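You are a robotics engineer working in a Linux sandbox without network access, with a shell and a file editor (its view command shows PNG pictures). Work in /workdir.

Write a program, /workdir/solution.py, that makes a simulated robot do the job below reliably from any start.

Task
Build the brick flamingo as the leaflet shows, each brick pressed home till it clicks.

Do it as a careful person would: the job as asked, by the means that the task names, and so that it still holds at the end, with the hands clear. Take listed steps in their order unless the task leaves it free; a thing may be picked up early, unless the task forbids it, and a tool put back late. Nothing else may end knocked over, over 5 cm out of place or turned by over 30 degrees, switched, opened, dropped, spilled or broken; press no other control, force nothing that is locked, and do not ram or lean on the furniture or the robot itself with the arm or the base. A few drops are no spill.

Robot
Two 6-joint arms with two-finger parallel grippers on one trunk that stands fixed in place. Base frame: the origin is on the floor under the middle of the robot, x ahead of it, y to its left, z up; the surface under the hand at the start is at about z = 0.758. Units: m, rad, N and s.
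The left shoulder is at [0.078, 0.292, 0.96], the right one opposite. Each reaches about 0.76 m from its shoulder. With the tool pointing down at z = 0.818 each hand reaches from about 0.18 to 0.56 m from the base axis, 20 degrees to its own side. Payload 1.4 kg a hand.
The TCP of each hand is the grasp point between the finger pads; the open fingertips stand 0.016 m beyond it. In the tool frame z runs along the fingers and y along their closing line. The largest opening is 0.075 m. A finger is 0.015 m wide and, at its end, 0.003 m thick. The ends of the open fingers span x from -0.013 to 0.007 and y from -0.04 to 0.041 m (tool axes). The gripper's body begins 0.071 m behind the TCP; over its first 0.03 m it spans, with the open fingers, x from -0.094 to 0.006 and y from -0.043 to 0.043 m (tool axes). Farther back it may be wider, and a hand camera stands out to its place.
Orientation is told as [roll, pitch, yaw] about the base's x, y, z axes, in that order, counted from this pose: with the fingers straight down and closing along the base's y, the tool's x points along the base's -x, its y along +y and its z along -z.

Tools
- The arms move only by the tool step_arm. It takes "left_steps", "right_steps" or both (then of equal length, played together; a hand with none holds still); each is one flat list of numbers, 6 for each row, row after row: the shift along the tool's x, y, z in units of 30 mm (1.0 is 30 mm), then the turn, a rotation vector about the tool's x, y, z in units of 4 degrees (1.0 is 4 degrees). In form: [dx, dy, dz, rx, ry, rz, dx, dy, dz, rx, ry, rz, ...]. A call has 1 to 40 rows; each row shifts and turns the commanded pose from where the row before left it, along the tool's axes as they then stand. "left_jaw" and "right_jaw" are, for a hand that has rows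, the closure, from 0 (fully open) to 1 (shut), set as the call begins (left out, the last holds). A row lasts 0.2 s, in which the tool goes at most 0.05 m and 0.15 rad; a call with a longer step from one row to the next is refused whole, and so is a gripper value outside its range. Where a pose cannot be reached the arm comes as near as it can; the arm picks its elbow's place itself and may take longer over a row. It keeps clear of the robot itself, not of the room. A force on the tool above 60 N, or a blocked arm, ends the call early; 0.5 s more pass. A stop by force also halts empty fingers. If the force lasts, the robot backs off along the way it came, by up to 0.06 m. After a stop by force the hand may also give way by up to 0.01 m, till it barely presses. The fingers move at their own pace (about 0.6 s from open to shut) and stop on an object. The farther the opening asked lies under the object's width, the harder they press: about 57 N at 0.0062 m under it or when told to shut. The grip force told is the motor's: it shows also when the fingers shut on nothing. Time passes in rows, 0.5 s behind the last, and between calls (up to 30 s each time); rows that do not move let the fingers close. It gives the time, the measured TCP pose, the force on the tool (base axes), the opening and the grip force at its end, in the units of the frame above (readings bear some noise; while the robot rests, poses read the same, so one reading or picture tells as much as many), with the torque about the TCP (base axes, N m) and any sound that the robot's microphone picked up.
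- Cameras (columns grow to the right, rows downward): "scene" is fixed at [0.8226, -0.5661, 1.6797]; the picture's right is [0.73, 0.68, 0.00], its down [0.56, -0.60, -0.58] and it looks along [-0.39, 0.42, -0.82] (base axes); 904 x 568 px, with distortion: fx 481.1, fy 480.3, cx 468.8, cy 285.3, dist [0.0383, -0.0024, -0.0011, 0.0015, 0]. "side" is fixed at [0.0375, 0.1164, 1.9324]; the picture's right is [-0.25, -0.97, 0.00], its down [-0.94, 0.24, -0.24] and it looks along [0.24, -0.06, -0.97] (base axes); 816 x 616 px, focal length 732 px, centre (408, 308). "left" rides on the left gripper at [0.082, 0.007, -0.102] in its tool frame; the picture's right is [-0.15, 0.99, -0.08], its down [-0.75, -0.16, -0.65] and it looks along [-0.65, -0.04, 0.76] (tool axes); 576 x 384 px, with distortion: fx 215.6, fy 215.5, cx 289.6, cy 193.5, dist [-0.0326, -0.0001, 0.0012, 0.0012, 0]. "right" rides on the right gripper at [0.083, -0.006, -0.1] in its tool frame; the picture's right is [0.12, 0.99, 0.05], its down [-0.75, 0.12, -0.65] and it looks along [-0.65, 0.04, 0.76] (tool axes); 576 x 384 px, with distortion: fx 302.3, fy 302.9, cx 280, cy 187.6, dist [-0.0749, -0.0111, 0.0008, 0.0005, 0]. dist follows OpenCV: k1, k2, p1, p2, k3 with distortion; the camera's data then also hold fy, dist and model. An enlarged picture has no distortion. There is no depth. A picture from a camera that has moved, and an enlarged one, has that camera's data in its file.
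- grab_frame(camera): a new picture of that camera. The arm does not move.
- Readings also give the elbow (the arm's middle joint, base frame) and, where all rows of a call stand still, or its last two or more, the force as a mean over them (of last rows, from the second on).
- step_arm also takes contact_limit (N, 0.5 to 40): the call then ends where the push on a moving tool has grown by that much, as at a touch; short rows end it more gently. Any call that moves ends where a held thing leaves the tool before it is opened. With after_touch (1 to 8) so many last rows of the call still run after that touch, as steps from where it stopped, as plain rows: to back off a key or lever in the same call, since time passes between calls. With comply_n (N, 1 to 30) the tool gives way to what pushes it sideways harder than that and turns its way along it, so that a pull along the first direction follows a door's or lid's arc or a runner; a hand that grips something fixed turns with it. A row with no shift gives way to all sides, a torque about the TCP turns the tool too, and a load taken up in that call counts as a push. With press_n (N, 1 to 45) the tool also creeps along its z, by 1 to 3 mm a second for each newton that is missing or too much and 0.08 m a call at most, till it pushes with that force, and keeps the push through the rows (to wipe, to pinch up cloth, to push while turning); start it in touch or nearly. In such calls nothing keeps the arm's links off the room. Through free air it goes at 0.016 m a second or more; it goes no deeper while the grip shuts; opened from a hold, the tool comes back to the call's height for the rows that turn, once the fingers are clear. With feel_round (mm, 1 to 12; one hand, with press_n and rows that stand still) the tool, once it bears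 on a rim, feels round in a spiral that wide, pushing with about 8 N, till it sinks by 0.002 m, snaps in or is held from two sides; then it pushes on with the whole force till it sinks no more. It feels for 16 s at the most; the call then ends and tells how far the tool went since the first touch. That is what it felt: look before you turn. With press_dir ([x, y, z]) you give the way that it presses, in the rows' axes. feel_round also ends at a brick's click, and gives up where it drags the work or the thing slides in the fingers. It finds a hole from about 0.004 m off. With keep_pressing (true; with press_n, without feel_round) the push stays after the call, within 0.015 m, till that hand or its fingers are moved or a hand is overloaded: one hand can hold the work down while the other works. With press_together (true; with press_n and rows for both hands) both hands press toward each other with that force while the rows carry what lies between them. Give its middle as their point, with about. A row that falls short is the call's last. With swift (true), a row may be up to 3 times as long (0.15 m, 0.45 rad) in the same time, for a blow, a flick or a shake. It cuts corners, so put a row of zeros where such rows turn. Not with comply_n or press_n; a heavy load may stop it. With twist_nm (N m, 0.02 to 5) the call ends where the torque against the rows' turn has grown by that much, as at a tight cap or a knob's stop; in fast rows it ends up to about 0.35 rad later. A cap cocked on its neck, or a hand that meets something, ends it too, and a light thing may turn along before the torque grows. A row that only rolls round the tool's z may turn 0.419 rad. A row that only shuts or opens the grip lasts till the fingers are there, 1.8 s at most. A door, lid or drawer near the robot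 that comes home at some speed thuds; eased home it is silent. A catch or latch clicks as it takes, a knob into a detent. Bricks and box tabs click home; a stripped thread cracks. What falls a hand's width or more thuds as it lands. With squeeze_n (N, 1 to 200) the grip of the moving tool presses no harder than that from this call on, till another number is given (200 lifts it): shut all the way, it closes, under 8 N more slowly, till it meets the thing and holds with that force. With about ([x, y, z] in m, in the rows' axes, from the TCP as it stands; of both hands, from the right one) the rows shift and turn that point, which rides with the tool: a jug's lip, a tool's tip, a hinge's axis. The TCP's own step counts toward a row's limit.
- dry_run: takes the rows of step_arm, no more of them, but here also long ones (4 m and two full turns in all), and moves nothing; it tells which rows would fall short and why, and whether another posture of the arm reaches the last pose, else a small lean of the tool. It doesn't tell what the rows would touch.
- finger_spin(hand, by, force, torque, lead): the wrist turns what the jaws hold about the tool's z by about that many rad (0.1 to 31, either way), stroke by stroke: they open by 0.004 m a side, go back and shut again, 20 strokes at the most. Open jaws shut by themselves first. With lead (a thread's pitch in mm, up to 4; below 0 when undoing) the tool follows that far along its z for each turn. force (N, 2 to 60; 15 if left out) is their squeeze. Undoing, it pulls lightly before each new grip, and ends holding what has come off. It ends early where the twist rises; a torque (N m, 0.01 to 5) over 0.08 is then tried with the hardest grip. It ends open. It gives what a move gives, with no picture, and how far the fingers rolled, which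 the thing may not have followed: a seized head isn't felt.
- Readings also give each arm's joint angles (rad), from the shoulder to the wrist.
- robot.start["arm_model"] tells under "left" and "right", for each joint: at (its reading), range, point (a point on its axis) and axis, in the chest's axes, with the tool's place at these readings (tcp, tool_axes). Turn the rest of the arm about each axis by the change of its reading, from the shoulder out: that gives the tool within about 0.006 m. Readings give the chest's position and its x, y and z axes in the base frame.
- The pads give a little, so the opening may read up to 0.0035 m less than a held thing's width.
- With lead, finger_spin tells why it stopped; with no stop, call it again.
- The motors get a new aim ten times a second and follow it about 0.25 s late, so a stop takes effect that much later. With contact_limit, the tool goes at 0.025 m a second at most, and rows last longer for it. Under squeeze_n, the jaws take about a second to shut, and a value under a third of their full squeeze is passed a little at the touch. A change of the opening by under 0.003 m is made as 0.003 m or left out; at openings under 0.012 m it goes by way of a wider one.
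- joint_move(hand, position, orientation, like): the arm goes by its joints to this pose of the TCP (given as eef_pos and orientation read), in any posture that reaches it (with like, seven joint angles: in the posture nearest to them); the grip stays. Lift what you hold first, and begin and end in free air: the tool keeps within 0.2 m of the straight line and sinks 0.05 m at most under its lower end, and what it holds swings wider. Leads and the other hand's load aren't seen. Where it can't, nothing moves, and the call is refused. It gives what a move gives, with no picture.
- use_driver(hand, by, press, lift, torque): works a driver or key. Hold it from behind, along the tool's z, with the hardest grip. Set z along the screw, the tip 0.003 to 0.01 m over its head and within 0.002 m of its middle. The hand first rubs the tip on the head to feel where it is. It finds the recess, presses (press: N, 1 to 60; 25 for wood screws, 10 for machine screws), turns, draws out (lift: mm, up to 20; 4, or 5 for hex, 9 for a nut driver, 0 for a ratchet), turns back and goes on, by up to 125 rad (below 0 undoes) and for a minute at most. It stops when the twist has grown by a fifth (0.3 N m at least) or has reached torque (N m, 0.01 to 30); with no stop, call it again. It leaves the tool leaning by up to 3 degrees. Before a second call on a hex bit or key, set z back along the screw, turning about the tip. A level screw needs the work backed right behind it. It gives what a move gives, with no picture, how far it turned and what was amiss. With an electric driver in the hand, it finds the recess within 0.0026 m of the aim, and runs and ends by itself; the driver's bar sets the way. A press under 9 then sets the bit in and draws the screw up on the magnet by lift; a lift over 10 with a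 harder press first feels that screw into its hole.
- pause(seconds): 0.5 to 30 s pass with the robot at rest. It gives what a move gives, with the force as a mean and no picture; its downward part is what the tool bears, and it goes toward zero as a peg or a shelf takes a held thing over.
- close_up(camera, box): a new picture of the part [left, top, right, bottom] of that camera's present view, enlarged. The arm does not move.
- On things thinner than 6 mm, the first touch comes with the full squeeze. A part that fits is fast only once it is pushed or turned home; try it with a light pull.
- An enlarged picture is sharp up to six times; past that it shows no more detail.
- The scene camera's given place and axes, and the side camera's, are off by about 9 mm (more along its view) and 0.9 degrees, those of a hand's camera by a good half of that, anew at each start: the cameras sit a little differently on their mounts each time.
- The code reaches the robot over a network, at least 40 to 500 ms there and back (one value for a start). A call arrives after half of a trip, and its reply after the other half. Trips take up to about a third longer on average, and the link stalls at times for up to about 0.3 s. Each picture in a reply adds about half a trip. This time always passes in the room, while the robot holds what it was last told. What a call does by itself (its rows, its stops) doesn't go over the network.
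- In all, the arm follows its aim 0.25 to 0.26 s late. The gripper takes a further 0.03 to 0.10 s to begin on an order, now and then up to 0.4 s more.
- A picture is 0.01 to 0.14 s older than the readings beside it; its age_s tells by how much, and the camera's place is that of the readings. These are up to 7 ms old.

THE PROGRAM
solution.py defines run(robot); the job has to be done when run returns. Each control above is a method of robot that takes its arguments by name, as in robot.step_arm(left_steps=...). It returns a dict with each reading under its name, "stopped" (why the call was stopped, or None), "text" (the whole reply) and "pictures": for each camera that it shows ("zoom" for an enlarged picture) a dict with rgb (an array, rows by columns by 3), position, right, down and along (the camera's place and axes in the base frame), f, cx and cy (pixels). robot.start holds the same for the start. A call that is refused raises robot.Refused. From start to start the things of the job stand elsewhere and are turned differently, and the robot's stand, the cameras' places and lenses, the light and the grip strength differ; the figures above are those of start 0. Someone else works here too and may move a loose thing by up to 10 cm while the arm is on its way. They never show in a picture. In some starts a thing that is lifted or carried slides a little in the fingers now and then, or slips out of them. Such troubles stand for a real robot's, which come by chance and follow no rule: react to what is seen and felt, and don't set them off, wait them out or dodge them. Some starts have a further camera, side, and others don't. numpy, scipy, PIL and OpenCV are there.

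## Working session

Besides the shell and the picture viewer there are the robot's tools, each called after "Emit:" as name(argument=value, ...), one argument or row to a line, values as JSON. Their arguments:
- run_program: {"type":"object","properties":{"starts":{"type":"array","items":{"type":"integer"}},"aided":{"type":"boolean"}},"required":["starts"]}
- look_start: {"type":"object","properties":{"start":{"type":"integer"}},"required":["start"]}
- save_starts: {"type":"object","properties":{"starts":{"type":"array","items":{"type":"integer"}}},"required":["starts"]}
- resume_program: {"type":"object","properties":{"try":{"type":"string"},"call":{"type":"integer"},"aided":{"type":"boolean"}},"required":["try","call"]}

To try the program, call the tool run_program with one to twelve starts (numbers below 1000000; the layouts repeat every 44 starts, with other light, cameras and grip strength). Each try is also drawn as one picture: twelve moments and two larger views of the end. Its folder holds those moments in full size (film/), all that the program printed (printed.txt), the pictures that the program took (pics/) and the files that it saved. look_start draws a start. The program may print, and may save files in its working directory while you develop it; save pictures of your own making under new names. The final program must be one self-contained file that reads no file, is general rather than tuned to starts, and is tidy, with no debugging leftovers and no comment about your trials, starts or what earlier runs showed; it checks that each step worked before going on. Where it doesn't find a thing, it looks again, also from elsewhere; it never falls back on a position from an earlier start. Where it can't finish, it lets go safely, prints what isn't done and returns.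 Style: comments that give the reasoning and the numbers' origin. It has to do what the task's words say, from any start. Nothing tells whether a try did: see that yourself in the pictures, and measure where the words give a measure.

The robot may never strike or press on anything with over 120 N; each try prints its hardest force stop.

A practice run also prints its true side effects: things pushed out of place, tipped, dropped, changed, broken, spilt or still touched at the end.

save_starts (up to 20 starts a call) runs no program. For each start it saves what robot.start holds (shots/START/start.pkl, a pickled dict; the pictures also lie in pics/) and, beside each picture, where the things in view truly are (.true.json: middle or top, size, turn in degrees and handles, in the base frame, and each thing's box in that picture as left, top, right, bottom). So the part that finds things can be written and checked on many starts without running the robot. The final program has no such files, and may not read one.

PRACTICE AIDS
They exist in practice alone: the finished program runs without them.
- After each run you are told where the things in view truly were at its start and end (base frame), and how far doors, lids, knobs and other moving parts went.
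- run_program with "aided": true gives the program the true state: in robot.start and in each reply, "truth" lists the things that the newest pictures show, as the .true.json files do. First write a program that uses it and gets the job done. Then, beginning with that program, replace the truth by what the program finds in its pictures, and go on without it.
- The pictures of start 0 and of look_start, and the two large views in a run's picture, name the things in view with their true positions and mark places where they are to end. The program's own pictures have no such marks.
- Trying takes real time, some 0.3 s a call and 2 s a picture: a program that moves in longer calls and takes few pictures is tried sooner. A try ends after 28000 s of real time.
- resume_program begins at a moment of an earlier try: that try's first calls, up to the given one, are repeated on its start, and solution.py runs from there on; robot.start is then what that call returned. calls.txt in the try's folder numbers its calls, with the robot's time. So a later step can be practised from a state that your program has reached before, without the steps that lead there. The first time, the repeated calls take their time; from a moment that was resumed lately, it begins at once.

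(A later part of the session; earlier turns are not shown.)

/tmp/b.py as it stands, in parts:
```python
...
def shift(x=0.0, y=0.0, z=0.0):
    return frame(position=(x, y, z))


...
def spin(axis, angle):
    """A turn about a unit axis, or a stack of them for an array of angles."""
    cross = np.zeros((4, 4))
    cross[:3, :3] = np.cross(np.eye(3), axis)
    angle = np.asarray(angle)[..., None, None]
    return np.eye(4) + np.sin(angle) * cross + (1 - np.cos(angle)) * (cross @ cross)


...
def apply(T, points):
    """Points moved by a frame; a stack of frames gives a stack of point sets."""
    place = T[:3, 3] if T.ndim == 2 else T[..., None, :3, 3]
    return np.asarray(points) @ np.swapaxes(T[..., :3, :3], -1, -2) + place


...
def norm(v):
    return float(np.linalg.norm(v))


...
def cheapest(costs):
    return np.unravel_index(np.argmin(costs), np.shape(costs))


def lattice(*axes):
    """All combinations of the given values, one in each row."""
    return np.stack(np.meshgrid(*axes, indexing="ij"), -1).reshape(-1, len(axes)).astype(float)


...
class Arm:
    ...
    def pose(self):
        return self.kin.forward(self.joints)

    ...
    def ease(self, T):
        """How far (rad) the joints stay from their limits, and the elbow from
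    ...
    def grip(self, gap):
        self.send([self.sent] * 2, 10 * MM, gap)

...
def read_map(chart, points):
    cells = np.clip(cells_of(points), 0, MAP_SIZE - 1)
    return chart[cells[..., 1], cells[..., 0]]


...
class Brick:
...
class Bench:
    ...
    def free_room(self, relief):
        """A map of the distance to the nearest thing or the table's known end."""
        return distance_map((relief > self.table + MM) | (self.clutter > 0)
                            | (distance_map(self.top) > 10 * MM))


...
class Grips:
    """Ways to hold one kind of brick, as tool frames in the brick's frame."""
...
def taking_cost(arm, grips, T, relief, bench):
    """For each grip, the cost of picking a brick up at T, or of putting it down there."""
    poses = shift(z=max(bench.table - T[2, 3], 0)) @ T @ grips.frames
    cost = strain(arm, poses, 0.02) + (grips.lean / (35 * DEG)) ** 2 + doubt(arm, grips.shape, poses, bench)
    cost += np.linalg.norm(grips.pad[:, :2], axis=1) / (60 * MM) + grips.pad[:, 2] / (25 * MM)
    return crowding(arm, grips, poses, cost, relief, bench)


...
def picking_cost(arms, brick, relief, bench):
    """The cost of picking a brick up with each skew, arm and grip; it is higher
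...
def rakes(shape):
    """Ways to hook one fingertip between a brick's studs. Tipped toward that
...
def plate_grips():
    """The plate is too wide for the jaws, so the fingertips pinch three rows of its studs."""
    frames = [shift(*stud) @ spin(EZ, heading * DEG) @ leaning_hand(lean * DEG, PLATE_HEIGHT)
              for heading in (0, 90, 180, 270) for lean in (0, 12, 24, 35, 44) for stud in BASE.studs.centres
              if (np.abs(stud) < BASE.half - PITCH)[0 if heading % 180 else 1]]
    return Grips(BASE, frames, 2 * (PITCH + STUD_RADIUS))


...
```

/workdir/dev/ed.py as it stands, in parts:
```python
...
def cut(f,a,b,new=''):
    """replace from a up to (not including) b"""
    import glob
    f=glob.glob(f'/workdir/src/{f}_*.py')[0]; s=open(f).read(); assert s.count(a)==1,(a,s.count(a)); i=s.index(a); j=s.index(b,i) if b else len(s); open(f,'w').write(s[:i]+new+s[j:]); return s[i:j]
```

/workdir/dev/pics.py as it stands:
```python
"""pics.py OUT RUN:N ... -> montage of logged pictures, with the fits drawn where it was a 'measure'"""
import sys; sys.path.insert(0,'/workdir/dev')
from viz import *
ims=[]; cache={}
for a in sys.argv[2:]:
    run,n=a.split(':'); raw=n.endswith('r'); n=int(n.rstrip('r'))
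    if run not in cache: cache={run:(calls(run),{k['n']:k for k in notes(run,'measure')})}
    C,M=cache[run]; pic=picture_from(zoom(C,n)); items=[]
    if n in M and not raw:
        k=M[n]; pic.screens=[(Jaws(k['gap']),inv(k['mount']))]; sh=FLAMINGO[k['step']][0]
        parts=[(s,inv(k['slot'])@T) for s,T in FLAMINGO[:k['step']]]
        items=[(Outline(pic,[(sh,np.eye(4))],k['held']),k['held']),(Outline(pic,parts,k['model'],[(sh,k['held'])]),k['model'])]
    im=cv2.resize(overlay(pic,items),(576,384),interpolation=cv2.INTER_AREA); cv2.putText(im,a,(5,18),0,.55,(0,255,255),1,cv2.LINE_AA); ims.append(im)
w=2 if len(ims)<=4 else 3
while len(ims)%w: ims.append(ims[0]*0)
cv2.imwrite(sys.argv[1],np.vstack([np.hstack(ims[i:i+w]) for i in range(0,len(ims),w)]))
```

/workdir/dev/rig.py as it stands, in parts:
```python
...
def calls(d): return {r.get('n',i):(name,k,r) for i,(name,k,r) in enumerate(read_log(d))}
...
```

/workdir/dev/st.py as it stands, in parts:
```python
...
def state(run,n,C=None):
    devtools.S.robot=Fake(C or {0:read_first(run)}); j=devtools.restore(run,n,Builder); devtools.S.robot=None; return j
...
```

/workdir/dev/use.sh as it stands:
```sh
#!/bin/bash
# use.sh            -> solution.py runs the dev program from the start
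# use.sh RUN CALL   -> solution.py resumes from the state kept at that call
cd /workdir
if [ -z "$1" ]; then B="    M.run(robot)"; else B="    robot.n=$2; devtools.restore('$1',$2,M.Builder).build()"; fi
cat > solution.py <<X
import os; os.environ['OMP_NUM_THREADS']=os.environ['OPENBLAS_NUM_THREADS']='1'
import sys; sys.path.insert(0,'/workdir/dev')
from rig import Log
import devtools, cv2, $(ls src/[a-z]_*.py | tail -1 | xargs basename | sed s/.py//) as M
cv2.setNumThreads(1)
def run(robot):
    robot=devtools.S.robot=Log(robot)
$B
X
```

Emit:
run_program(
  starts=[200],
)

```text
start 200: the program ran to its end; ended at 1193 s after 756 calls; force stops 0; side effects: none; picture: runs/047_start200/film.png
truly, at the start (base frame, m): light blue base plate middle [0.479, -0.102, 0.758], turned -95.0 degrees; light green two-by-two building plate middle [0.514, 0.198, 0.763], turned 134.0 degrees; orange round brick middle [0.569, 0.357, 0.764], turned 82.0 degrees; orange round brick middle [0.371, 0.14, 0.764], turned 72.0 degrees; orange round brick middle [0.369, -0.154, 0.764], turned 171.0 degrees; orange round brick middle [0.371, -0.091, 0.764], turned -90.0 degrees; pink two-by-six brick middle [0.576, 0.183, 0.769], turned -93.0 degrees; pink two-by-four brick middle [0.383, -0.344, 0.769], turned 151.0 degrees; white two-by-two sloped brick middle [0.792, 0.186, 0.764], turned 57.0 degrees; pink round brick middle [0.566, -0.013, 0.764], turned -16.0 degrees; red two-by-two sloped brick middle [0.489, -0.312, 0.769], turned 123.0 degrees; pink round brick middle [0.284, -0.358, 0.764], turned 136.0 degrees; pink two-by-three brick middle [0.255, -0.556, 0.764], turned -101.0 degrees; white one-by-two brick middle [0.429, -0.21, 0.764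], turned 172.0 degrees; black two-by-two sloped brick middle [0.364, 0.257, 0.764], turned -57.0 degrees; pink two-by-two building plate middle [0.312, -0.172, 0.758], turned -58.0 degrees
truly, at the end (base frame, m): light blue base plate middle [0.477, -0.103, 0.758], turned -95.0 degrees; light green two-by-two building plate middle [0.45, -0.036, 0.764], turned -95.0 degrees; orange round brick middle [0.474, -0.135, 0.79], turned 175.0 degrees; orange round brick middle [0.478, -0.087, 0.79], turned 175.0 degrees; orange round brick middle [0.474, -0.135, 0.771], turned 175.0 degrees; orange round brick middle [0.478, -0.087, 0.771], turned 85.0 degrees; pink two-by-six brick middle [0.477, -0.103, 0.809], turned -95.0 degrees; pink two-by-four brick middle [0.383, -0.344, 0.769], turned 151.0 degrees; white two-by-two sloped brick middle [0.712, 0.249, 0.759], turned 38.0 degrees; pink round brick middle [0.566, -0.013, 0.764], turned -16.0 degrees; red two-by-two sloped brick middle [0.489, -0.312, 0.769], turned 123.0 degrees; pink round brick middle [0.284, -0.358, 0.764], turned 136.0 degrees; pink two-by-three brick middle [0.255, -0.556, 0.764], turned -101.0 degrees; white one-by-two brick middle [0.429, -0.21, 0.764], turned 172.0 degrees; black two-by-two sloped brick middle [0.364, 0.257, 0.764], turned -57.0 degrees; pink two-by-two building plate middle [0.312, -0.172, 0.758], turned -58.0 degrees
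Not finished, as no white slope was found. Still to go on: white slope, pink 2x4 brick, pink round brick, red slope, pink round brick, pink 2x3 brick, white 1x2 brick, black slope, pink 2x2 plate.
```

```bash
cd /workdir; grep -n -A14 "rake" runs/047_start200/out.txt | cut -c1-200; for r in 036_start112 042_start156; do grep -A12 "rake" runs/$r/out.txt | cut -c1-200; done; grep -n -B2 -A12 "def rake" src/k_build.py; cat dev/rig.py | head -70
```

```text
259:#364 rake left white slope [789 191 761] [-85 85 0.00] [-0.18 1.48 -0.95 -1.63 -0.21 -1.68]
260-#368    again white slope 0.704 True [0.03 -3.38 1.63] 0.511 ((white slope 137)) 137
261-#370    down 0.91 [-1.14 0.25 1.04] [2.53 -1.01 1.94]
262-#374    settled [1.67 -1.43 6.19]
263-#375    hooked [-0.65 1.13 -0.72]
264-#380    left brick 0.196 [-15 2.04 26 3.50 -1.54 -2.73]
265-#382    again white slope 0.0793 False [11 -11 -0.61] 8.59 () -43.5
266-#382 -- state, built 6 t 716 cpu 56.7
267-#436    again red slope 0.89 True [0.00 -2.18 -1.25] 0.527 ((red slope 134)) 134
268-#438    again white 1x2 brick 0.819 True [3.00 3.76 -4.25] 5.81 ((white 1x2 brick 97.4)) 97.3
269-#442    again black slope 0.733 True [0.22 -2.84 -0.49] 1.06 ((black slope 143)) 144
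270-#612    again red slope 0.888 True [-0.94 1.76 1.41] 1.33 ((red slope 144)) 144
271-#614    again white 1x2 brick 0.909 True [-2.80 -3.97 2.85] 0.877 ((white 1x2 brick 125)) 125
272-#618    again black slope 0.844 True [0.72 3.13 -1.15] 0.68 ((black slope 128)) 128
273-#754 search done, missing (white slope)
#367 rake left white slope [788 185 761] [-100 84 0.00] [-0.16 1.52 -1.02 -1.60 -0.22 -1.68]
#371    again white slope 0.757 True [-3.70 -3.22 4.40] 0.593 ((white slope 143)) 143
#373    down 0.871 [0.89 -0.45 -0.80] [-0.93 1.02 0.35]
#376    settled [-0.11 -0.97 0.28]
#377    hooked [1.74 2.65 1.24]
#382    again white slope 0.845 True [-7.76 -1.65 -9.10] 0.902 ((white slope 152)) 152
#382 -- state, built 6 t 872 cpu 61.7
#382 search done, missing ()
#382 plan (16.3)
#382 pick left white slope [678 263 755] lean [51] twist 14 pad [-3.00 -0.00 20] [-0.19 1.34 -0.91 -1.05 0.68 0.72]
#384    again white slope 0.854 True [-11 -0.30 8.34] 1.6 ((white slope 103)) 103
#386    down 0.548 [5.04 -1.02 -4.50] [-6.16 0.52 6.92]
#390    settled [-1.83 -0.36 -2.90]
#356 rake left white slope [789 189 760] [-77 64 0.00] [-0.19 1.48 -0.95 -1.64 -0.21 -1.67]
#360    again white slope 0.708 True [1.47 -0.43 2.83] 0.96 ((white slope 119)) 119
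#362    down 0.851 [-0.62 1.79 1.47] [1.30 -1.43 1.38]
#366    settled [0.39 -1.68 1.41]
#367    hooked [-0.57 2.08 0.20]
#372    left brick 0.893 [-1.37 -2.11 -2.36 -2.60 -1.25 0.43]
#374    again white slope 0.861 True [-17 -4.12 -4.59] 1 ((white slope 130)) 131
#374 -- state, built 6 t 829 cpu 50.8
#374 search done, missing ()
#374 plan (18.4)
#374 pick left white slope [697 250 759] lean [51] twist 28 pad [-3.00 0.00 20] [-0.21 1.26 -0.75 -1.27 0.52 0.48]
#376    again white slope 0.811 True [-0.54 0.83 0.24] 0.998 () 100
#378    down 0.653 [4.35 0.07 0.16] [-5.06 1.66 3.04]
137-        arm.send([arm.read], 10 * MM)
138-
139:    def rake(self, brick, arm, hook, move):
140-        trace("rake", arm.hand, brick.shape.name, brick.pose[:3, 3] / MM, move / MM, arm.kin.inverse(brick.pose @ hook))  # DEV
141-        self.reach_for(arm, brick, shift(z=HOVER) @ hook, RAKE_GAP - 2 * FINGER_ROOM)
142-        self.land(arm, brick.pose @ hook)
143-        trace("   hooked", (arm.pose - brick.pose @ hook)[:3, 3] / MM)  # DEV
144-        self.draw(arm, move)
145-        self.bench.tried.append(arm.pose)
146-        brick.pose = shift(*move) @ brick.pose
147-        self.last_seen = brick.pose[:3, 3]
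148-        self.leave_brick(arm, brick.shape, inv(hook), 0)
149-        self.inspect(self.last_seen, brick)
150-
151-    def let_go(self, arm, room, rise):
"""dev helpers: logging proxy and a plain arm driver"""
import sys, pickle, time, numpy as np
sys.path.insert(0,'/workdir/src')
from a_geom import *
np.set_printoptions(precision=2,suppress=True,linewidth=170)
class Log:
    def __init__(s,robot):
        s.robot=robot; s.start=robot.start; s.Refused=robot.Refused; s.f=open('log.pkl','wb'); s.g=open('notes.pkl','wb'); s.n=0
        pickle.dump(('start',{},robot.start),s.f)
    def note(s,tag,data): pickle.dump((tag,data),s.g); s.g.flush()
    def __getattr__(s,name):
        def call(**k):
            r=getattr(s.robot,name)(**k); s.n+=1
            pickle.dump((name,k,dict(r,pictures={c:dict(p,rgb=None,png=cv2.imencode('.jpg',np.asarray(p['rgb'])[...,::-1],[cv2.IMWRITE_JPEG_QUALITY,98,cv2.IMWRITE_JPEG_SAMPLING_FACTOR,cv2.IMWRITE_JPEG_SAMPLING_FACTOR_444])[1]) for c,p in (r.get('pictures') or {}).items()},n=s.n)),s.f); s.f.flush(); return r
        return call
def read_log(d):
    out=[]
    with open(f'/workdir/runs/{d}/log.pkl','rb') as f:
        while True:
            try: out.append(pickle.load(f))
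            except EOFError: return out
def pose(r,h): return frame(Rotation.from_euler('xyz',r[h+'_orientation']).as_matrix(),r[h+'_eef_pos'])@FINGERS_DOWN
class Plain:
    def __init__(s,robot,h):
        s.robot=robot; s.h=h
        st=robot.start
        am=st.get('arm_model') or pickle.load(open('/workdir/shots/0/start.pkl','rb'))['arm_model']
        s.kin=Kinematics(am[h],[0,0,.96]); s.C=pose(st,h); s.M=s.C.copy(); s.r=st
    def send(s,path,jaw=None,**k):
        rows=[]; p=s.C
        for T in path:
            v=to_twist(inv(p)@T); p=T; rows+=list(v[:3]/.03)+list(v[3:]/(4*DEG))
        k[s.h+'_steps']=[float(x) for x in rows]
        if jaw is not None: k[s.h+'_jaw']=jaw
        s.r=s.robot.step_arm(**k); s.C=p.copy(); s.M=pose(s.r,s.h); return s.r
    def line(s,T,step=.035,ang=.12):
        v=to_twist(inv(s.C)@T); n=int(max(1,np.ceil(norm(v[:3])/step),np.ceil(norm(v[3:])/ang)))
        return [blend(s.C,T,(i+1)/n) for i in range(n)]
    def go(s,T,step=.035,**k): return s.send(s.line(T,step),**k)
    def err(s,T=None):
        T=s.C if T is None else T
        return np.r_[(s.M[:3,3]-T[:3,3])/MM, rotvec_of(s.M@inv(T))/DEG]
def tool(x,y,z,yaw=0,pitch=0,roll=0): return shift(x,y,z)@turn(EZ*yaw*DEG)@turn(EY*pitch*DEG)@turn(EX*roll*DEG)@FINGERS_DOWN
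def project(p,X):
    d=np.asarray(X)-p['position']; z=d@p['along']
    return np.stack([p['cx']+p['f']*(d@p['right'])/z,p['cy']+p['f']*(d@p['down'])/z],-1)

def notes(d,tag):
    with open(f'/workdir/runs/{d}/notes.pkl','rb') as f:
        while True:
            try: t,k=pickle.load(f)
            except EOFError: return
            if t==tag: yield k
def calls(d): return {r.get('n',i):(name,k,r) for i,(name,k,r) in enumerate(read_log(d))}
def zoom(C,n):
    p=C[n][2]['pictures']['zoom']; return dict(p,rgb=cv2.imdecode(p['png'],1)[...,::-1]) if 'png' in p else p
```

```bash
cd /workdir; python3 dev/pics.py /tmp/m.png 047_start200:368 047_start200:370 047_start200:380 047_start200:382 042_start156:362 042_start156:372; python3 - <<'X'
import sys; sys.path.insert(0,'/workdir/dev')
from rig import *
for run,a,b in (('047_start200',369,381),('042_start156',361,373)):
    C=calls(run)
    for n in range(a,b):
        name,k,r=C[n]
        if name=='step_arm': print(n,len(k['left_steps'])//6,np.array(r['left_eef_pos'])*1000,np.degrees(r['left_orientation']),r['left_wrist_force'],r['left_joint angles'],r.get('heard'))
X
```

```text
369 6 [785.2 173.8 799.8] [  58.1    -0.74 -110.7 ] [-13.1, 3.2, 3.4] [0.199, 1.461, 0.0, 0.599, 0.075, 1.426, -1.648] None
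371 1 [784.6 175.2 794.5] [  58.61   -0.63 -110.7 ] [6.2, -1.0, -1.3] [0.197, 1.459, 0.0, 0.63, 0.037, 1.426, -1.649] None
372 1 [780.5 174.5 791.5] [  57.81   -0.4  -110.98] [1.3, -0.6, -0.6] [0.199, 1.44, 0.0, 0.67, 0.03, 1.426, -1.655] None
373 1 [781.1 176.2 792.5] [  57.81   -0.52 -110.81] [-3.3, -0.4, 0.3] [0.195, 1.438, 0.0, 0.667, 0.035, 1.424, -1.653] None
374 1 [785.4 173.4 804. ] [  58.9    -0.52 -110.81] [-8.8, 2.1, 2.0] [0.199, 1.442, 0.0, 0.63, 0.049, 1.426, -1.649] None
375 8 [782.9 176.  789.2] [  58.33   -0.57 -110.7 ] [2.1, -0.6, 4.2] [0.195, 1.459, 0.0, 0.646, 0.026, 1.426, -1.649] None
376 17 [685.3 256.5 762.3] [  54.32   -3.04 -110.87] [6.2, -1.0, -2.2] [0.065, 1.068, 0.0, 1.541, -0.391, 1.299, -1.707] None
377 1 [685.8 255.1 762.4] [  54.49   -2.98 -111.04] [0.8, -0.6, 0.5] [0.068, 1.07, 0.0, 1.539, -0.393, 1.299, -1.707] None
378 2 [685.8 254.9 762.5] [  54.49   -2.98 -111.04] [0.7, 0.4, -0.1] [0.068, 1.07, 0.0, 1.539, -0.393, 1.299, -1.707] None
379 6 [685.3 255.2 790.5] [  54.37   -2.98 -110.98] [5.5, -1.5, -2.9] [0.066, 0.991, 0.0, 1.56, -0.333, 1.299, -1.707] None
361 6 [784.8 176.3 799.2] [  57.7    -0.92 -110.41] [-6.1, 1.5, 1.3] [0.195, 1.457, 0.0, 0.6, 0.084, 1.428, -1.644] None
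363 2 [788.8 175.7 805. ] [  59.7   -0.8 -110.7] [-7.0, 0.9, 1.9] [0.194, 1.457, 0.0, 0.604, 0.045, 1.419, -1.644] None
364 2 [783.5 178.8 793.3] [  58.1    -0.69 -110.41] [15.4, -3.0, -3.9] [0.192, 1.452, 0.0, 0.641, 0.04, 1.426, -1.648] None
365 2 [783.5 178.8 795.2] [  57.7    -0.92 -110.41] [6.0, -1.5, -2.8] [0.192, 1.452, 0.0, 0.627, 0.063, 1.424, -1.646] None
366 1 [785.4 176.  799.1] [  58.79   -0.92 -110.81] [9.5, -1.8, -3.0] [0.194, 1.452, 0.0, 0.627, 0.044, 1.419, -1.646] None
367 8 [784.1 179.8 790.1] [  57.98   -0.92 -110.29] [-8.6, 0.4, 5.7] [0.19, 1.468, 0.0, 0.621, 0.047, 1.424, -1.646] None
368 15 [703.9 242.  778.9] [  56.38   -1.89 -110.41] [6.4, -0.9, -0.6] [0.096, 1.086, 0.0, 1.457, -0.368, 1.337, -1.689] None
369 3 [704.3 241.3 779.5] [  56.61   -1.89 -110.58] [-2.9, 0.2, 0.0] [0.096, 1.086, 0.0, 1.457, -0.37, 1.333, -1.691] None
370 2 [704.2 241.2 779.5] [  56.61   -1.89 -110.58] [-1.7, -0.2, -0.3] [0.096, 1.086, 0.0, 1.457, -0.37, 1.333, -1.689] None
371 6 [703.4 240.8 807. ] [  56.32   -2.01 -110.58] [2.5, -0.8, -2.4] [0.098, 1.012, 0.0, 1.471, -0.305, 1.333, -1.689] None
```

View /tmp/m.png

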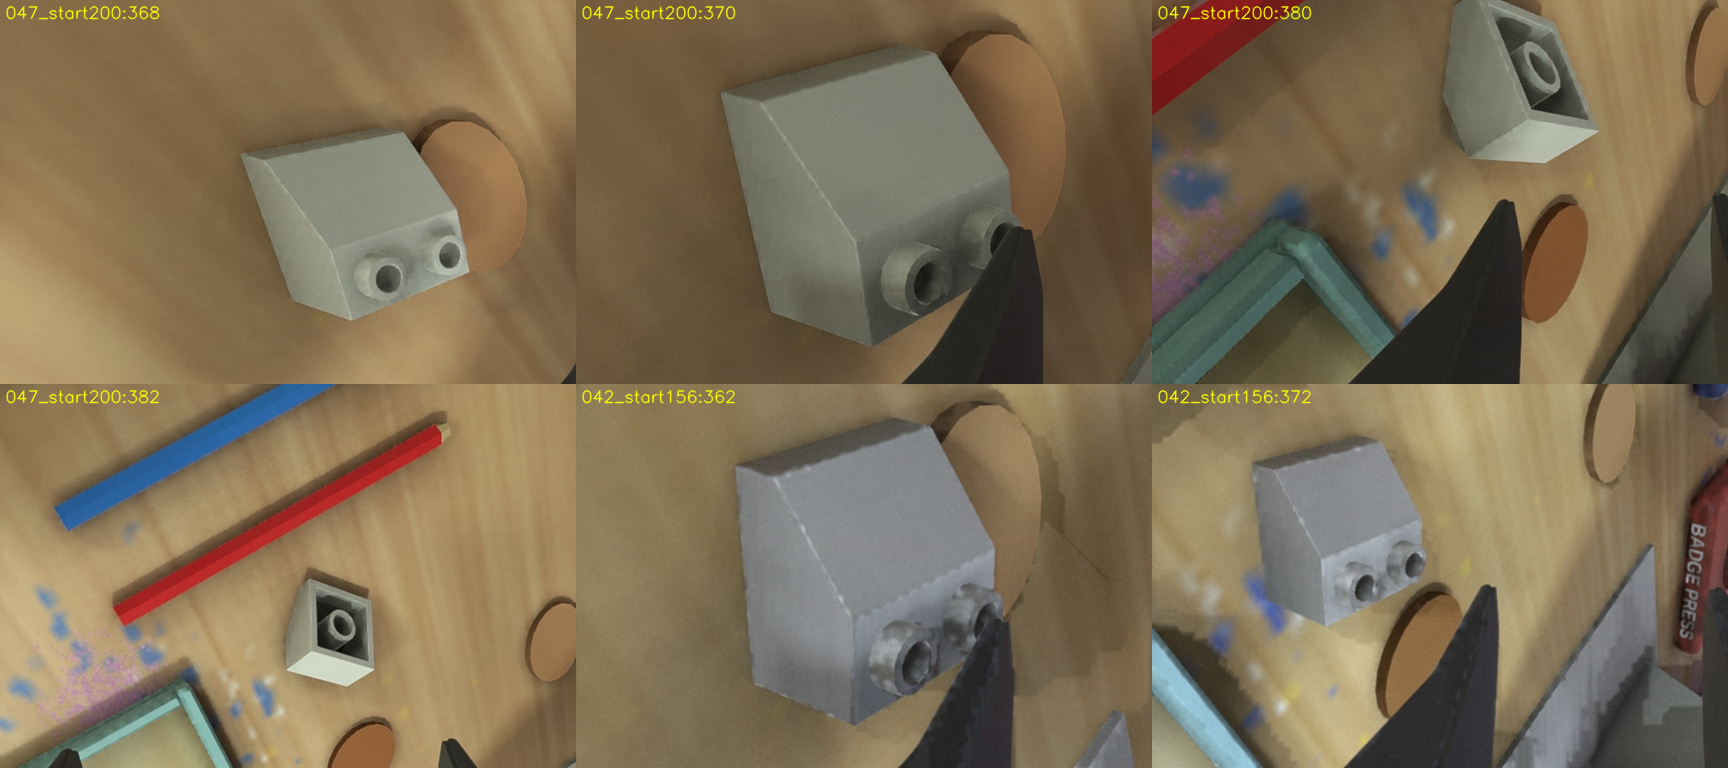

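```bash
cd /workdir; grep -n -A42 "^def rakes" src/h_plan.py; cat dev/ed.py; cat dev/st.py | head -30
```

```text
294:def rakes(shape):
295-    """Ways to hook one fingertip between a brick's studs. Tipped toward that
296-    finger, the hand can lean more, and so reach farther, than for a grip."""
297-    hook = shift(*shape.studs.centres.mean(0), shape.height + MM)
298-    frames = [hook @ spin(EZ, heading * DEG) @ spin(EX, side * cant * DEG) @ FINGERS_DOWN
299-              @ shift(0, side * (RAKE_GAP / 2 + 3 * MM), -16 * MM)
300-              for heading in range(0, 360, 10) for side in (1, -1) for cant in (20, 35, 50, 58, 64, 69)]
301-    return Grips(shape, frames, RAKE_GAP - 2 * FINGER_ROOM)
302-
303-
304-def best_rake(bench, arms, brick):
305-    """The arm, the hook and the shift with which to draw a brick to where it is
306-    easier to grip; None if that isn't worth the trouble."""
307-    relief = bench.relief([brick])
308-
309-    def trouble(T):
310-        misses = sum(norm((tried - T)[:3, 3]) < 45 * MM for tried in bench.tried)
311-        return picking_cost(arms, Brick(brick.shape, T), relief, bench).min() + 3 * misses
312-
313-    best, hooks = (trouble(brick.pose) - 3 * REGRIP, None), rakes(brick.shape)
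314-    costs = np.array([taking_cost(arm, hooks, brick.pose, relief, bench) for arm in arms])
315-    which, index = cheapest(costs)
316-    arm, hook, room = arms[which], hooks.frames[index], bench.free_room(relief)
317-    for heading in spin(EZ, np.arange(0, 360, 15) * DEG):
318-        way = np.array([shift(*length * heading[:3, 0]) @ brick.pose for length in np.arange(1, 14) * 0.01])
319-        along = Grips(brick.shape, inv(brick.pose) @ way @ hook, hooks.width[0])
320-        cost = np.maximum.accumulate(np.maximum(taking_cost(arm, along, brick.pose, relief, bench), costs.min()))
321-        # The brick may graze things, but not shove one along by more than 3 cm.
322-        soles = apply(way, lattice(*[np.linspace(-half, half, 5) for half in brick.shape.half - 7 * MM], [0]))
323-        cost += 3 * np.cumsum(read_map(room, soles).min(1) == 0)
324-        cost[3:][np.cumsum(read_map(bench.clutter, soles).any(1))[:-3] > 0] = np.inf
325-        # Drawn by its top, a brick tips over unless its sole reaches well ahead of the studs.
326-        ahead = brick.shape.studs.centres.mean(0) + 14 * MM * (inv(brick.pose) @ heading)[:2, 0]
327-        cost += 30 * (np.abs(ahead) > brick.shape.half).any()
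328-        for T, so_far in zip(way[2::3], cost[2::3]):
329-            if so_far < best[0]:
330-                best = min(best, (so_far + trouble(T), (arm, hook, (T - brick.pose)[:3, 3])), key=lambda option: option[0])
331-    return best[1]
332-
333-
334-def plate_grips():
335-    """The plate is too wide for the jaws, so the fingertips pinch three rows of its studs."""
336-    frames = [shift(*stud) @ spin(EZ, heading * DEG) @ leaning_hand(lean * DEG, PLATE_HEIGHT)
def sub(f,a,b):
    f='/workdir/src/'+[x for x in __import__('os').listdir('/workdir/src') if x.startswith(f+'_') and x.endswith('.py')][0]
    s=open(f).read(); assert s.count(a)==1,(f,a,s.count(a)); open(f,'w').write(s.replace(a,b))

def cut(f,a,b,new=''):
    """replace from a up to (not including) b"""
    import glob
    f=glob.glob(f'/workdir/src/{f}_*.py')[0]; s=open(f).read(); assert s.count(a)==1,(a,s.count(a)); i=s.index(a); j=s.index(b,i) if b else len(s); open(f,'w').write(s[:i]+new+s[j:]); return s[i:j]
"""offline state loader"""
import sys; sys.path.insert(0,'/workdir/dev')
from cal_data import *
from viz import *
import devtools, k_build
from k_build import *
def state(run,n,C=None):
    devtools.S.robot=Fake(C or {0:read_first(run)}); j=devtools.restore(run,n,Builder); devtools.S.robot=None; return j
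def read_first(run):
    with open(f'/workdir/runs/{run}/log.pkl','rb') as f: return pickle.load(f)
def mapview(run,B,extra=None,w=900,crop=None):
    colours=list(notes(run,'chart'))[-1]['colours']
    im=colours[...,::-1].copy(); im[B.clutter>0]=(im[B.clutter>0]*.4+np.array([0,0,150])).astype(np.uint8)
    cv2.drawContours(im,cv2.findContours(B.top,cv2.RETR_EXTERNAL,cv2.CHAIN_APPROX_SIMPLE)[0],-1,(255,255,0),1)
    for s in B.fixed[:1]: cv2.polylines(im,[cv2.convexHull(cells_of(s))],True,(255,0,0),2)
    for sh,T in [(b.shape,b.pose) for b in B.loose]+[(BASE,B.plate)]+(extra or []): cv2.polylines(im,[cv2.convexHull(cells_of(apply(T,sh.corners)))],True,(0,255,0),2)
    im=np.ascontiguousarray(im.transpose(1,0,2)[::-1,::-1]); return cv2.resize(im,(w,w*im.shape[0]//im.shape[1]),interpolation=cv2.INTER_AREA)
devtools.S.quiet=False
```

```bash
cd /workdir; python3 - <<'X'
import sys; sys.path.insert(0,'dev')
from ed import *
cut('h','def rakes(shape):','def plate_grips():','''def rakes(shape, point):
    """Ways to set one fingertip among a brick's studs. Tipped toward that
    finger, the hand can lean more, and so reach farther, than for a grip."""
    hook = shift(*point, shape.height + MM)
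    frames = [hook @ spin(EZ, heading * DEG) @ spin(EX, side * cant * DEG) @ FINGERS_DOWN
              @ shift(0, side * (RAKE_GAP / 2 + 3 * MM), -16 * MM)
              for heading in range(0, 360, 10) for side in (1, -1) for cant in (20, 35, 50, 58, 64, 69)]
    return Grips(shape, frames, RAKE_GAP - 2 * FINGER_ROOM)


def best_rake(bench, arms, brick):
    """The arm, the hook and the shift with which to draw a brick to where it is
    easier to grip; None if that isn't worth the trouble."""
    shape, studs, relief = brick.shape, brick.shape.studs.centres, bench.relief([brick])

    def trouble(T):
        misses = sum(norm((tried - T)[:3, 3]) < 45 * MM for tried in bench.tried)
        return picking_cost(arms, Brick(shape, T), relief, bench).min() + 3 * misses

    best, room = (trouble(brick.pose) - 2.5 * REGRIP, None), bench.free_room(relief)
    for back, heading in itertools.product((PITCH / 2, 0), spin(EZ, np.arange(0, 360, 15) * DEG)):
        # Drawn by its top, a brick tips over unless its sole reaches well ahead of the fingertip.
        ahead = (inv(brick.pose) @ heading)[:2, 0]
        point = np.clip(studs.mean(0) - back * ahead, studs.min(0), studs.max(0))
        tipping = 1.5 * (shape.studs.top * np.abs(ahead) / (shape.half - point * np.sign(ahead))).max() ** 4
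        if tipping > best[0]:
            continue
        hooks = rakes(shape, point)
        costs = np.array([taking_cost(arm, hooks, brick.pose, relief, bench) for arm in arms])
        which, index = cheapest(costs)
        arm, hook = arms[which], hooks.frames[index]
        way = np.array([shift(*length * heading[:3, 0]) @ brick.pose for length in np.arange(1, 14) * 0.01])
        along = Grips(shape, inv(brick.pose) @ way @ hook, hooks.width[0])
        cost = np.maximum.accumulate(np.maximum(taking_cost(arm, along, brick.pose, relief, bench), costs.min()))
        # The brick may graze things, but not shove one along by more than 3 cm.
        soles = apply(way, lattice(*[np.linspace(-half, half, 5) for half in shape.half - 7 * MM], [0]))
        cost += tipping + back / PITCH + 3 * np.cumsum(read_map(room, soles).min(1) == 0)
        cost[3:][np.cumsum(read_map(bench.clutter, soles).any(1))[:-3] > 0] = np.inf
        for T, so_far in zip(way[2::3], cost[2::3]):
            if so_far < best[0]:
                best = min(best, (so_far + trouble(T), (arm, hook, (T - brick.pose)[:3, 3])), key=lambda option: option[0])
    return best[1]


''')
X
cat > dev/rakes.py <<'X'
import sys,re,glob,time; sys.path.insert(0,'/workdir/dev')
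from st import *
for f in sorted(glob.glob('/workdir/runs/04[1-7]*/out.txt')+['/workdir/runs/036_start112/out.txt']):
    run=f.split('/')[-2]
    for l in open(f):
        m=re.match(r'#(\d+) rake (\w+) (.*?) \[(.*?)\] \[(.*?)\]',l)
        if not m: continue
        n=int(m[1]); pos=np.array(m[4].split(),float)*MM
        try: j=state(run,n)
        except Exception as e: print(run,n,'no state'); continue
        b=min(j.bench.loose,key=lambda b:norm(b.pose[:3,3]-pos)); t=time.time()
        r=best_rake(j.bench,j.arms,b)
        if r:
            arm,hook,move=r
            tips=apply(hook,[[0,s*(RAKE_GAP/2+3*MM),16*MM] for s in (1,-1)]); tip=tips[tips[:,2].argmin()]
            print(run,n,m[3],'was',m[2],m[5],'now',arm.hand,move/MM,'tip',tip/MM,'cant',np.degrees(np.arccos(-hook[2,2])).round(),'ease',arm.ease(b.pose@hook).round(3),'t %.1f'%(time.time()-t))
        else: print(run,n,m[3],'was',m[2],m[5],'now None','t %.1f'%(time.time()-t))
X
python3 dev/rakes.py
```

```text
036_start112 367 white slope was left -100 84 0.00 now left [-103.92   60.      0.  ] tip [-8.   -7.99 20.2 ] cant 69.0 ease 0.079 t 1.3
041_start145 429 no state
042_start151 641 black slope was left -31 26 0.00 now left [-51.96  30.     0.  ] tip [-8.   0.  20.2] cant 50.0 ease 0.188 t 1.2
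042_start153 1063 pink 2x2 plate was right -38 14 0.00 now right [-30.   0.   0.] tip [7.78 1.85 7.4 ] cant 20.0 ease 0.49 t 1.6
042_start153 1083 pink 2x2 plate was right -122 44 0.00 now right [  0. -90.   0.] tip [0.  0.  7.4] cant 20.0 ease 0.465 t 1.5
042_start153 1106 no state
042_start156 356 white slope was left -77 64 0.00 now left [-84.85  84.85   0.  ] tip [-8.   -7.85 20.2 ] cant 69.0 ease 0.111 t 1.3
043_start153 489 red slope was right 26 -15 0.00 now right [28.98 -7.76  0.  ] tip [-8.    7.85 20.2 ] cant 20.0 ease 0.662 t 1.1
043_start153 502 red slope was right 16 58 0.00 now right [15.53 57.96  0.  ] tip [-8.   0.  20.2] cant 20.0 ease 0.704 t 1.2
043_start153 747 pink 2x2 plate was right 42 -42 0.00 now right [ 42.43 -42.43   0.  ] tip [0.  0.  7.4] cant 20.0 ease 0.554 t 1.9
043_start153 751 pink 2x2 plate was right -7.76 -29 0.00 now right [-15.53 -57.96   0.  ] tip [-7.96 -0.8   7.4 ] cant 50.0 ease 0.327 t 1.7
043_start153 767 pink 2x2 plate was right -7.76 -29 0.00 now right [ -7.76 -28.98   0.  ] tip [0.  0.  7.4] cant 20.0 ease 0.223 t 1.6
043_start163 440 red slope was right -7.76 -29 0.00 now right [ -7.76 -28.98   0.  ] tip [-8.   0.  20.2] cant 20.0 ease 0.238 t 1.0
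043_start163 456 red slope was left -29 -7.76 0.00 now left [ -7.76 -28.98   0.  ] tip [-8.   0.  20.2] cant 35.0 ease 0.294 t 1.2
044_start155 715 no state
044_start165 387 white slope was left -52 -30 0.00 now left [-51.96 -30.     0.  ] tip [-8.    5.15 20.2 ] cant 20.0 ease 0.137 t 1.1
044_start176 491 red slope was right -58 16 0.00 now right [-60.   0.   0.] tip [-8.    7.75 20.2 ] cant 20.0 ease 0.27 t 0.8
044_start180 271 orange round brick was left -30 0.00 0.00 now left [-30.   0.   0.] tip [ 4.4   6.68 20.2 ] cant 64.0 ease 0.193 t 1.3
045_start195 608 black slope was left -21 21 0.00 now left [-21.21  21.21   0.  ] tip [-8.    6.02 20.2 ] cant 50.0 ease 0.32 t 1.1
047_start200 364 white slope was left -85 85 0.00 now left [-84.85  84.85   0.  ] tip [-8.   -7.85 20.2 ] cant 69.0 ease 0.114 t 1.3
```

```bash
cd /workdir; grep -n "def rakes" src/h_plan.py; dev/use.sh 047_start200 364; cat solution.py
```

```text
294:def rakes(shape, point):
import os; os.environ['OMP_NUM_THREADS']=os.environ['OPENBLAS_NUM_THREADS']='1'
import sys; sys.path.insert(0,'/workdir/dev')
from rig import Log
import devtools, cv2, k_build as M
cv2.setNumThreads(1)
def run(robot):
    robot=devtools.S.robot=Log(robot)
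    robot.n=364; devtools.restore('047_start200',364,M.Builder).build()
```

Emit:
resume_program(
  try="047_start200",
  call=364,
)

```text
start 200: the program ran to its end; ended at 795 s after 80 calls; force stops 0; side effects: none; picture: runs/048_start200/film.png
truly, at the start (base frame, m): light blue base plate middle [0.479, -0.102, 0.758], turned -95.0 degrees; light green two-by-two building plate middle [0.514, 0.198, 0.763], turned 134.0 degrees; orange round brick middle [0.569, 0.357, 0.764], turned 82.0 degrees; orange round brick middle [0.371, 0.14, 0.764], turned 72.0 degrees; orange round brick middle [0.369, -0.154, 0.764], turned 171.0 degrees; orange round brick middle [0.371, -0.091, 0.764], turned -90.0 degrees; pink two-by-six brick middle [0.576, 0.183, 0.769], turned -93.0 degrees; pink two-by-four brick middle [0.383, -0.344, 0.769], turned 151.0 degrees; white two-by-two sloped brick middle [0.792, 0.186, 0.764], turned 57.0 degrees; pink round brick middle [0.566, -0.013, 0.764], turned -16.0 degrees; red two-by-two sloped brick middle [0.489, -0.312, 0.769], turned 123.0 degrees; pink round brick middle [0.284, -0.358, 0.764], turned 136.0 degrees; pink two-by-three brick middle [0.255, -0.556, 0.764], turned -101.0 degrees; white one-by-two brick middle [0.429, -0.21, 0.764], turned 172.0 degrees; black two-by-two sloped brick middle [0.364, 0.257, 0.764], turned -57.0 degrees; pink two-by-two building plate middle [0.312, -0.172, 0.758], turned -58.0 degrees
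truly, at the end (base frame, m): light blue base plate middle [0.462, -0.104, 0.758], turned -95.0 degrees; light green two-by-two building plate middle [0.435, -0.038, 0.764], turned -95.0 degrees; orange round brick middle [0.459, -0.136, 0.79], turned 175.0 degrees; orange round brick middle [0.463, -0.088, 0.79], turned 175.0 degrees; orange round brick middle [0.459, -0.136, 0.771], turned 175.0 degrees; orange round brick middle [0.463, -0.088, 0.771], turned 85.0 degrees; pink two-by-six brick middle [0.462, -0.104, 0.809], turned -95.0 degrees; pink two-by-four brick middle [0.383, -0.344, 0.769], turned 151.0 degrees; white two-by-two sloped brick middle [0.686, 0.271, 0.764], turned 86.0 degrees; pink round brick middle [0.566, -0.013, 0.764], turned -16.0 degrees; red two-by-two sloped brick middle [0.489, -0.312, 0.769], turned 123.0 degrees; pink round brick middle [0.284, -0.358, 0.764], turned 136.0 degrees; pink two-by-three brick middle [0.255, -0.556, 0.764], turned -101.0 degrees; white one-by-two brick middle [0.429, -0.21, 0.764], turned 172.0 degrees; black two-by-two sloped brick middle [0.364, 0.257, 0.764], turned -57.0 degrees; pink two-by-two building plate middle [0.312, -0.172, 0.758], turned -58.0 degrees
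Not finished, as the white slope cannot be brought to its place. Still to go on: white slope, pink 2x4 brick, pink round brick, red slope, pink round brick, pink 2x3 brick, white 1x2 brick, black slope, pink 2x2 plate.
```

```bash
cd /workdir; cut -c1-200 runs/048_start200/out.txt
```

```text
#364 -- state, built 6 t 546 cpu 1.88
#364 search done, missing ()
#364 plan (inf)
#364 rake left white slope [789 191 761] [-85 85 0.00] [-0.18 1.51 -0.93 -1.77 -0.22 -1.66]
#368    again white slope 0.73 True [1.89 -2.60 1.57] 0.652 ((white slope 138)) 138
#370    down 0.952 [-2.57 -0.86 0.96] [4.20 0.37 3.20]
#374    settled [1.33 -0.29 5.77]
#375    hooked [-0.39 -0.10 0.38]
#380    left brick 0.824 [-0.94 1.02 -3.12 -1.75 -1.18 0.13]
#382    again white slope 0.855 True [-19 -8.35 -10] 0.939 ((white slope 136)) 136
#382 -- state, built 6 t 584 cpu 5.31
#382 search done, missing ()
#382 plan (16.6)
#382 pick left white slope [685 264 753] lean [51] twist 14 pad [-3.00 -0.00 23] [-0.22 1.33 -0.90 -1.07 0.67 0.69]
#384    again white slope 0.628 True [-4.83 -0.73 9.66] 1.37 () 94.4
#386    down 0.817 [4.65 -0.93 -3.38] [-4.40 -0.10 8.51]
#390    settled [5.67 -0.47 7.63]
#390 INTERRUPTED the fingers did not shut on the sides of the white slope
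#392 -- state, built 6 t 599 cpu 7.58
#392 search done, missing ()
#392 plan (18.4)
#392 rake left white slope [685 262 759] [-26 15 0.00] [-0.07 1.17 -0.69 -1.07 0.19 1.84]
#394    again white slope 0.907 True [1.87 2.66 0.15] 0.891 () 161
#396    down 0.931 [1.08 0.61 -1.36] [-0.56 1.71 7.44]
#400    settled [-1.22 -0.18 -4.02]
#401    hooked [1.02 -0.03 2.50]
#406    left brick 0.225 [-1.39 -5.62 38 2.01 0.48 7.71]
#408    again white slope 0.707 True [8.00 -6.58 4.24] 1.56 ((white slope 149)) 149
#408 -- state, built 6 t 624 cpu 11.5
#408 search done, missing ()
#408 plan (28.3)
#408 rake left white slope [670 274 762] [-30 0.00 0.00] [0.11 1.22 -0.65 -1.30 -0.53 1.06]
#410    again white slope 0.803 True [5.09 1.18 -4.34] 1.06 ((white slope 131)) 131
#412    down 0.825 [-1.31 -0.70 0.17] [0.53 -0.35 6.53]
#416    settled [-0.84 0.31 -1.54]
#417    hooked [-0.29 0.35 2.35]
#422    left brick 0.386 [17 0.85 24 -2.84 -2.47 4.42]
#424    again white slope 0.246 False [8.05 17 -3.56] 3.64 ((white slope 138)) -28.8
#424    new white slope [693 275 752] 85 0
#424 -- state, built 6 t 645 cpu 15.1
#424 search done, missing ()
#424 plan (inf)
#424 slide [-20 0.00 0.00] right 3.77 [8.00 -40 17] 24
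#429    over plate 0.859 [-2.45 0.05 -0.79 -0.01 0.07 0.26]
#434    on plate [0.55 -0.17 -0.26 0.01 -0.05 -0.18]
#435    pinched 40.3 [0.10 -0.35 -0.50 0.01 -0.05 -0.18]
#440    build ((0.88 0.83) (0.583 0.56) (0.88 0.83))
#440    left [-2.55 5.55 -0.10 0.08 0.20 0.33]
#442    build ((0.882 0.914) (0.69 0.68) (0.882 0.914))
#442    slid to [463 -102 752] -95.6
#442 facing [0.37 0.28 0.24 0.29 0.24 0.32 0.71 0.35 0.34 0.62 0.40 1.21 0.91 1.05 0.92]
#442 -- state, built 6 t 680 cpu 21.9
#442 search done, missing ()
#442 plan (inf)
```

```bash
cd /workdir; R=048_start200; python3 dev/pics.py /tmp/m.png $R:382 $R:386 $R:396 $R:406 $R:408 $R:412 $R:422 $R:424; python3 - <<'X'
import sys; sys.path.insert(0,'/workdir/dev')
from rig import *
for run,a,b in (('048_start200',383,424),):
    C=calls(run)
    for n in range(a,b):
        name,k,r=C[n]
        if name=='step_arm': print(n,len(k['left_steps'])//6,np.array(r['left_eef_pos'])*1000,np.degrees(r['left_orientation']),r['left_wrist_force'],r['left_joint angles'],r['left_finger_gap'])
X
```

```text
383 23 [675.4 249.9 850.8] [  7.68 -50.31  36.73] [-8.5, 2.4, 0.0] [0.227, 1.288, 0.0, 0.447, 0.853, 2.302, 0.714] 0.0528
385 8 [668.7 248.2 789.9] [  7.91 -50.19  37.07] [-2.7, 1.1, 3.2] [0.234, 1.276, 0.0, 0.709, 0.618, 2.311, 0.733] 0.0528
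387 2 [680.7 248.2 787.8] [  5.39 -51.57  39.19] [-8.5, 2.9, 1.5] [0.23, 1.325, 0.0, 0.634, 0.606, 2.311, 0.73] 0.0528
388 2 [670.7 249.  780. ] [  9.   -49.9   35.98] [-2.8, 1.2, 0.8] [0.232, 1.325, 0.0, 0.651, 0.635, 2.311, 0.723] 0.0528
389 1 [670.7 248.8 777.8] [  8.77 -50.08  36.33] [-9.2, 2.5, 0.5] [0.232, 1.325, 0.0, 0.66, 0.623, 2.314, 0.726] 0.0528
390 2 [679.  247.5 788.4] [  6.07 -51.22  38.39] [9.4, -3.0, -1.7] [0.23, 1.323, 0.0, 0.632, 0.618, 2.311, 0.726] 0.0528
391 2 [678.6 247.5 788.1] [  6.3  -51.22  38.16] [-5.1, 1.5, -0.3] [0.23, 1.323, 0.0, 0.63, 0.621, 2.311, 0.726] 0.058
392 4 [676.8 248.6 814.1] [  6.7  -50.99  37.93] [7.5, -2.8, -2.7] [0.23, 1.285, 0.0, 0.604, 0.691, 2.311, 0.724] 0.058
393 12 [689.6 246.7 842.4] [-30.42  -4.58 107.09] [9.4, -1.2, -0.3] [0.087, 1.11, 0.0, 0.791, 0.763, 1.827, 1.871] 0.04
395 7 [694.8 250.7 806.7] [-31.28  -4.13 106.68] [0.0, -0.3, 2.0] [0.077, 1.154, 0.0, 0.857, 0.635, 1.817, 1.857] 0.04
397 1 [694.1 250.6 796.2] [-30.94  -4.41 106.91] [-13.1, 0.9, 0.6] [0.079, 1.175, 0.0, 0.855, 0.623, 1.822, 1.859] 0.04
398 1 [697.6 248.6 798.7] [-31.17  -4.13 106.68] [-7.3, 0.7, 0.6] [0.08, 1.187, 0.0, 0.824, 0.635, 1.819, 1.861] 0.04
399 2 [695.6 250.1 795.5] [-30.88  -4.07 106.91] [6.8, -0.6, -0.8] [0.079, 1.183, 0.0, 0.84, 0.628, 1.819, 1.862] 0.04
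400 1 [695.  249.1 795.2] [-31.11  -4.3  106.57] [3.9, -0.8, -0.3] [0.08, 1.178, 0.0, 0.853, 0.618, 1.819, 1.857] 0.0397
401 7 [697.3 249.2 793.6] [-31.28  -3.9  106.86] [4.3, -0.7, 3.9] [0.079, 1.187, 0.0, 0.845, 0.613, 1.817, 1.862] 0.0397
402 7 [673.  264.9 791.5] [-31.51  -3.32 106.97] [7.9, -0.5, 1.7] [0.051, 1.049, 0.0, 1.133, 0.45, 1.798, 1.843] 0.0397
403 3 [673.7 264.5 791.9] [-31.63  -3.09 107.09] [-4.3, 0.7, 0.2] [0.051, 1.051, 0.0, 1.131, 0.449, 1.796, 1.845] 0.0397
404 2 [673.8 264.4 792. ] [-31.63  -3.09 107.09] [-1.8, -0.4, 0.1] [0.051, 1.049, 0.0, 1.131, 0.449, 1.794, 1.845] 0.0397
405 7 [674.6 263.9 820.5] [-31.34  -3.21 107.03] [4.8, 0.2, -2.5] [0.052, 1.014, 0.0, 1.079, 0.545, 1.794, 1.847] 0.04
407 5 [626.2 272.5 901.6] [ -9.68   7.79 115.39] [-12.0, -1.3, -1.8] [-0.04, 1.045, 0.0, 0.613, 1.274, 1.513, 1.991] 0.0748
409 11 [677.3 250.2 852.1] [-43.37   2.29  58.1 ] [1.9, -0.5, 1.4] [-0.094, 1.114, 0.0, 0.88, 0.52, 1.115, 1.086] 0.04
411 6 [684.4 249.2 804.3] [-43.89   2.41  57.81] [0.8, -0.7, 2.2] [-0.094, 1.227, 0.0, 0.853, 0.428, 1.108, 1.086] 0.04
413 1 [682.5 250.  794.4] [-43.77   2.41  57.81] [-6.6, -0.4, 2.5] [-0.096, 1.23, 0.0, 0.885, 0.391, 1.108, 1.086] 0.04
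414 1 [682.1 248.1 794.3] [-43.6    2.29  57.81] [-10.2, -1.4, 1.3] [-0.091, 1.23, 0.0, 0.885, 0.394, 1.112, 1.086] 0.04
415 1 [684.1 250.3 796.4] [-43.6    2.29  57.98] [-8.3, -0.9, 1.3] [-0.094, 1.237, 0.0, 0.862, 0.41, 1.112, 1.086] 0.04
416 2 [683.3 250.1 796.3] [-43.72   2.23  57.58] [9.9, 1.7, -2.6] [-0.094, 1.236, 0.0, 0.866, 0.408, 1.11, 1.079] 0.04
417 6 [683.9 250.2 792.1] [-43.77   2.18  58.1 ] [-2.2, -0.1, 4.7] [-0.094, 1.241, 0.0, 0.874, 0.389, 1.114, 1.087] 0.0397
418 7 [644.6 249.9 777.6] [-41.37   3.32  58.33] [2.5, 0.0, -0.9] [-0.099, 1.107, 0.0, 1.189, 0.26, 1.121, 1.079] 0.04
419 1 [643.3 248.1 776. ] [-41.2    3.5   58.21] [0.2, 0.4, -0.5] [-0.096, 1.107, 0.0, 1.192, 0.258, 1.119, 1.08] 0.04
420 2 [643.3 248.  776.1] [-41.31   3.5   58.21] [1.7, -0.4, -0.6] [-0.096, 1.107, 0.0, 1.192, 0.258, 1.119, 1.08] 0.04
421 7 [642.5 248.  805.9] [-40.91   3.84  58.21] [1.7, -0.2, -1.9] [-0.096, 1.047, 0.0, 1.178, 0.34, 1.119, 1.08] 0.04
423 6 [582.  264.8 897.1] [-18.62   3.21  83.14] [4.7, -0.4, -2.1] [-0.049, 0.766, 0.0, 1.155, 0.909, 1.464, 1.426] 0.0748
```

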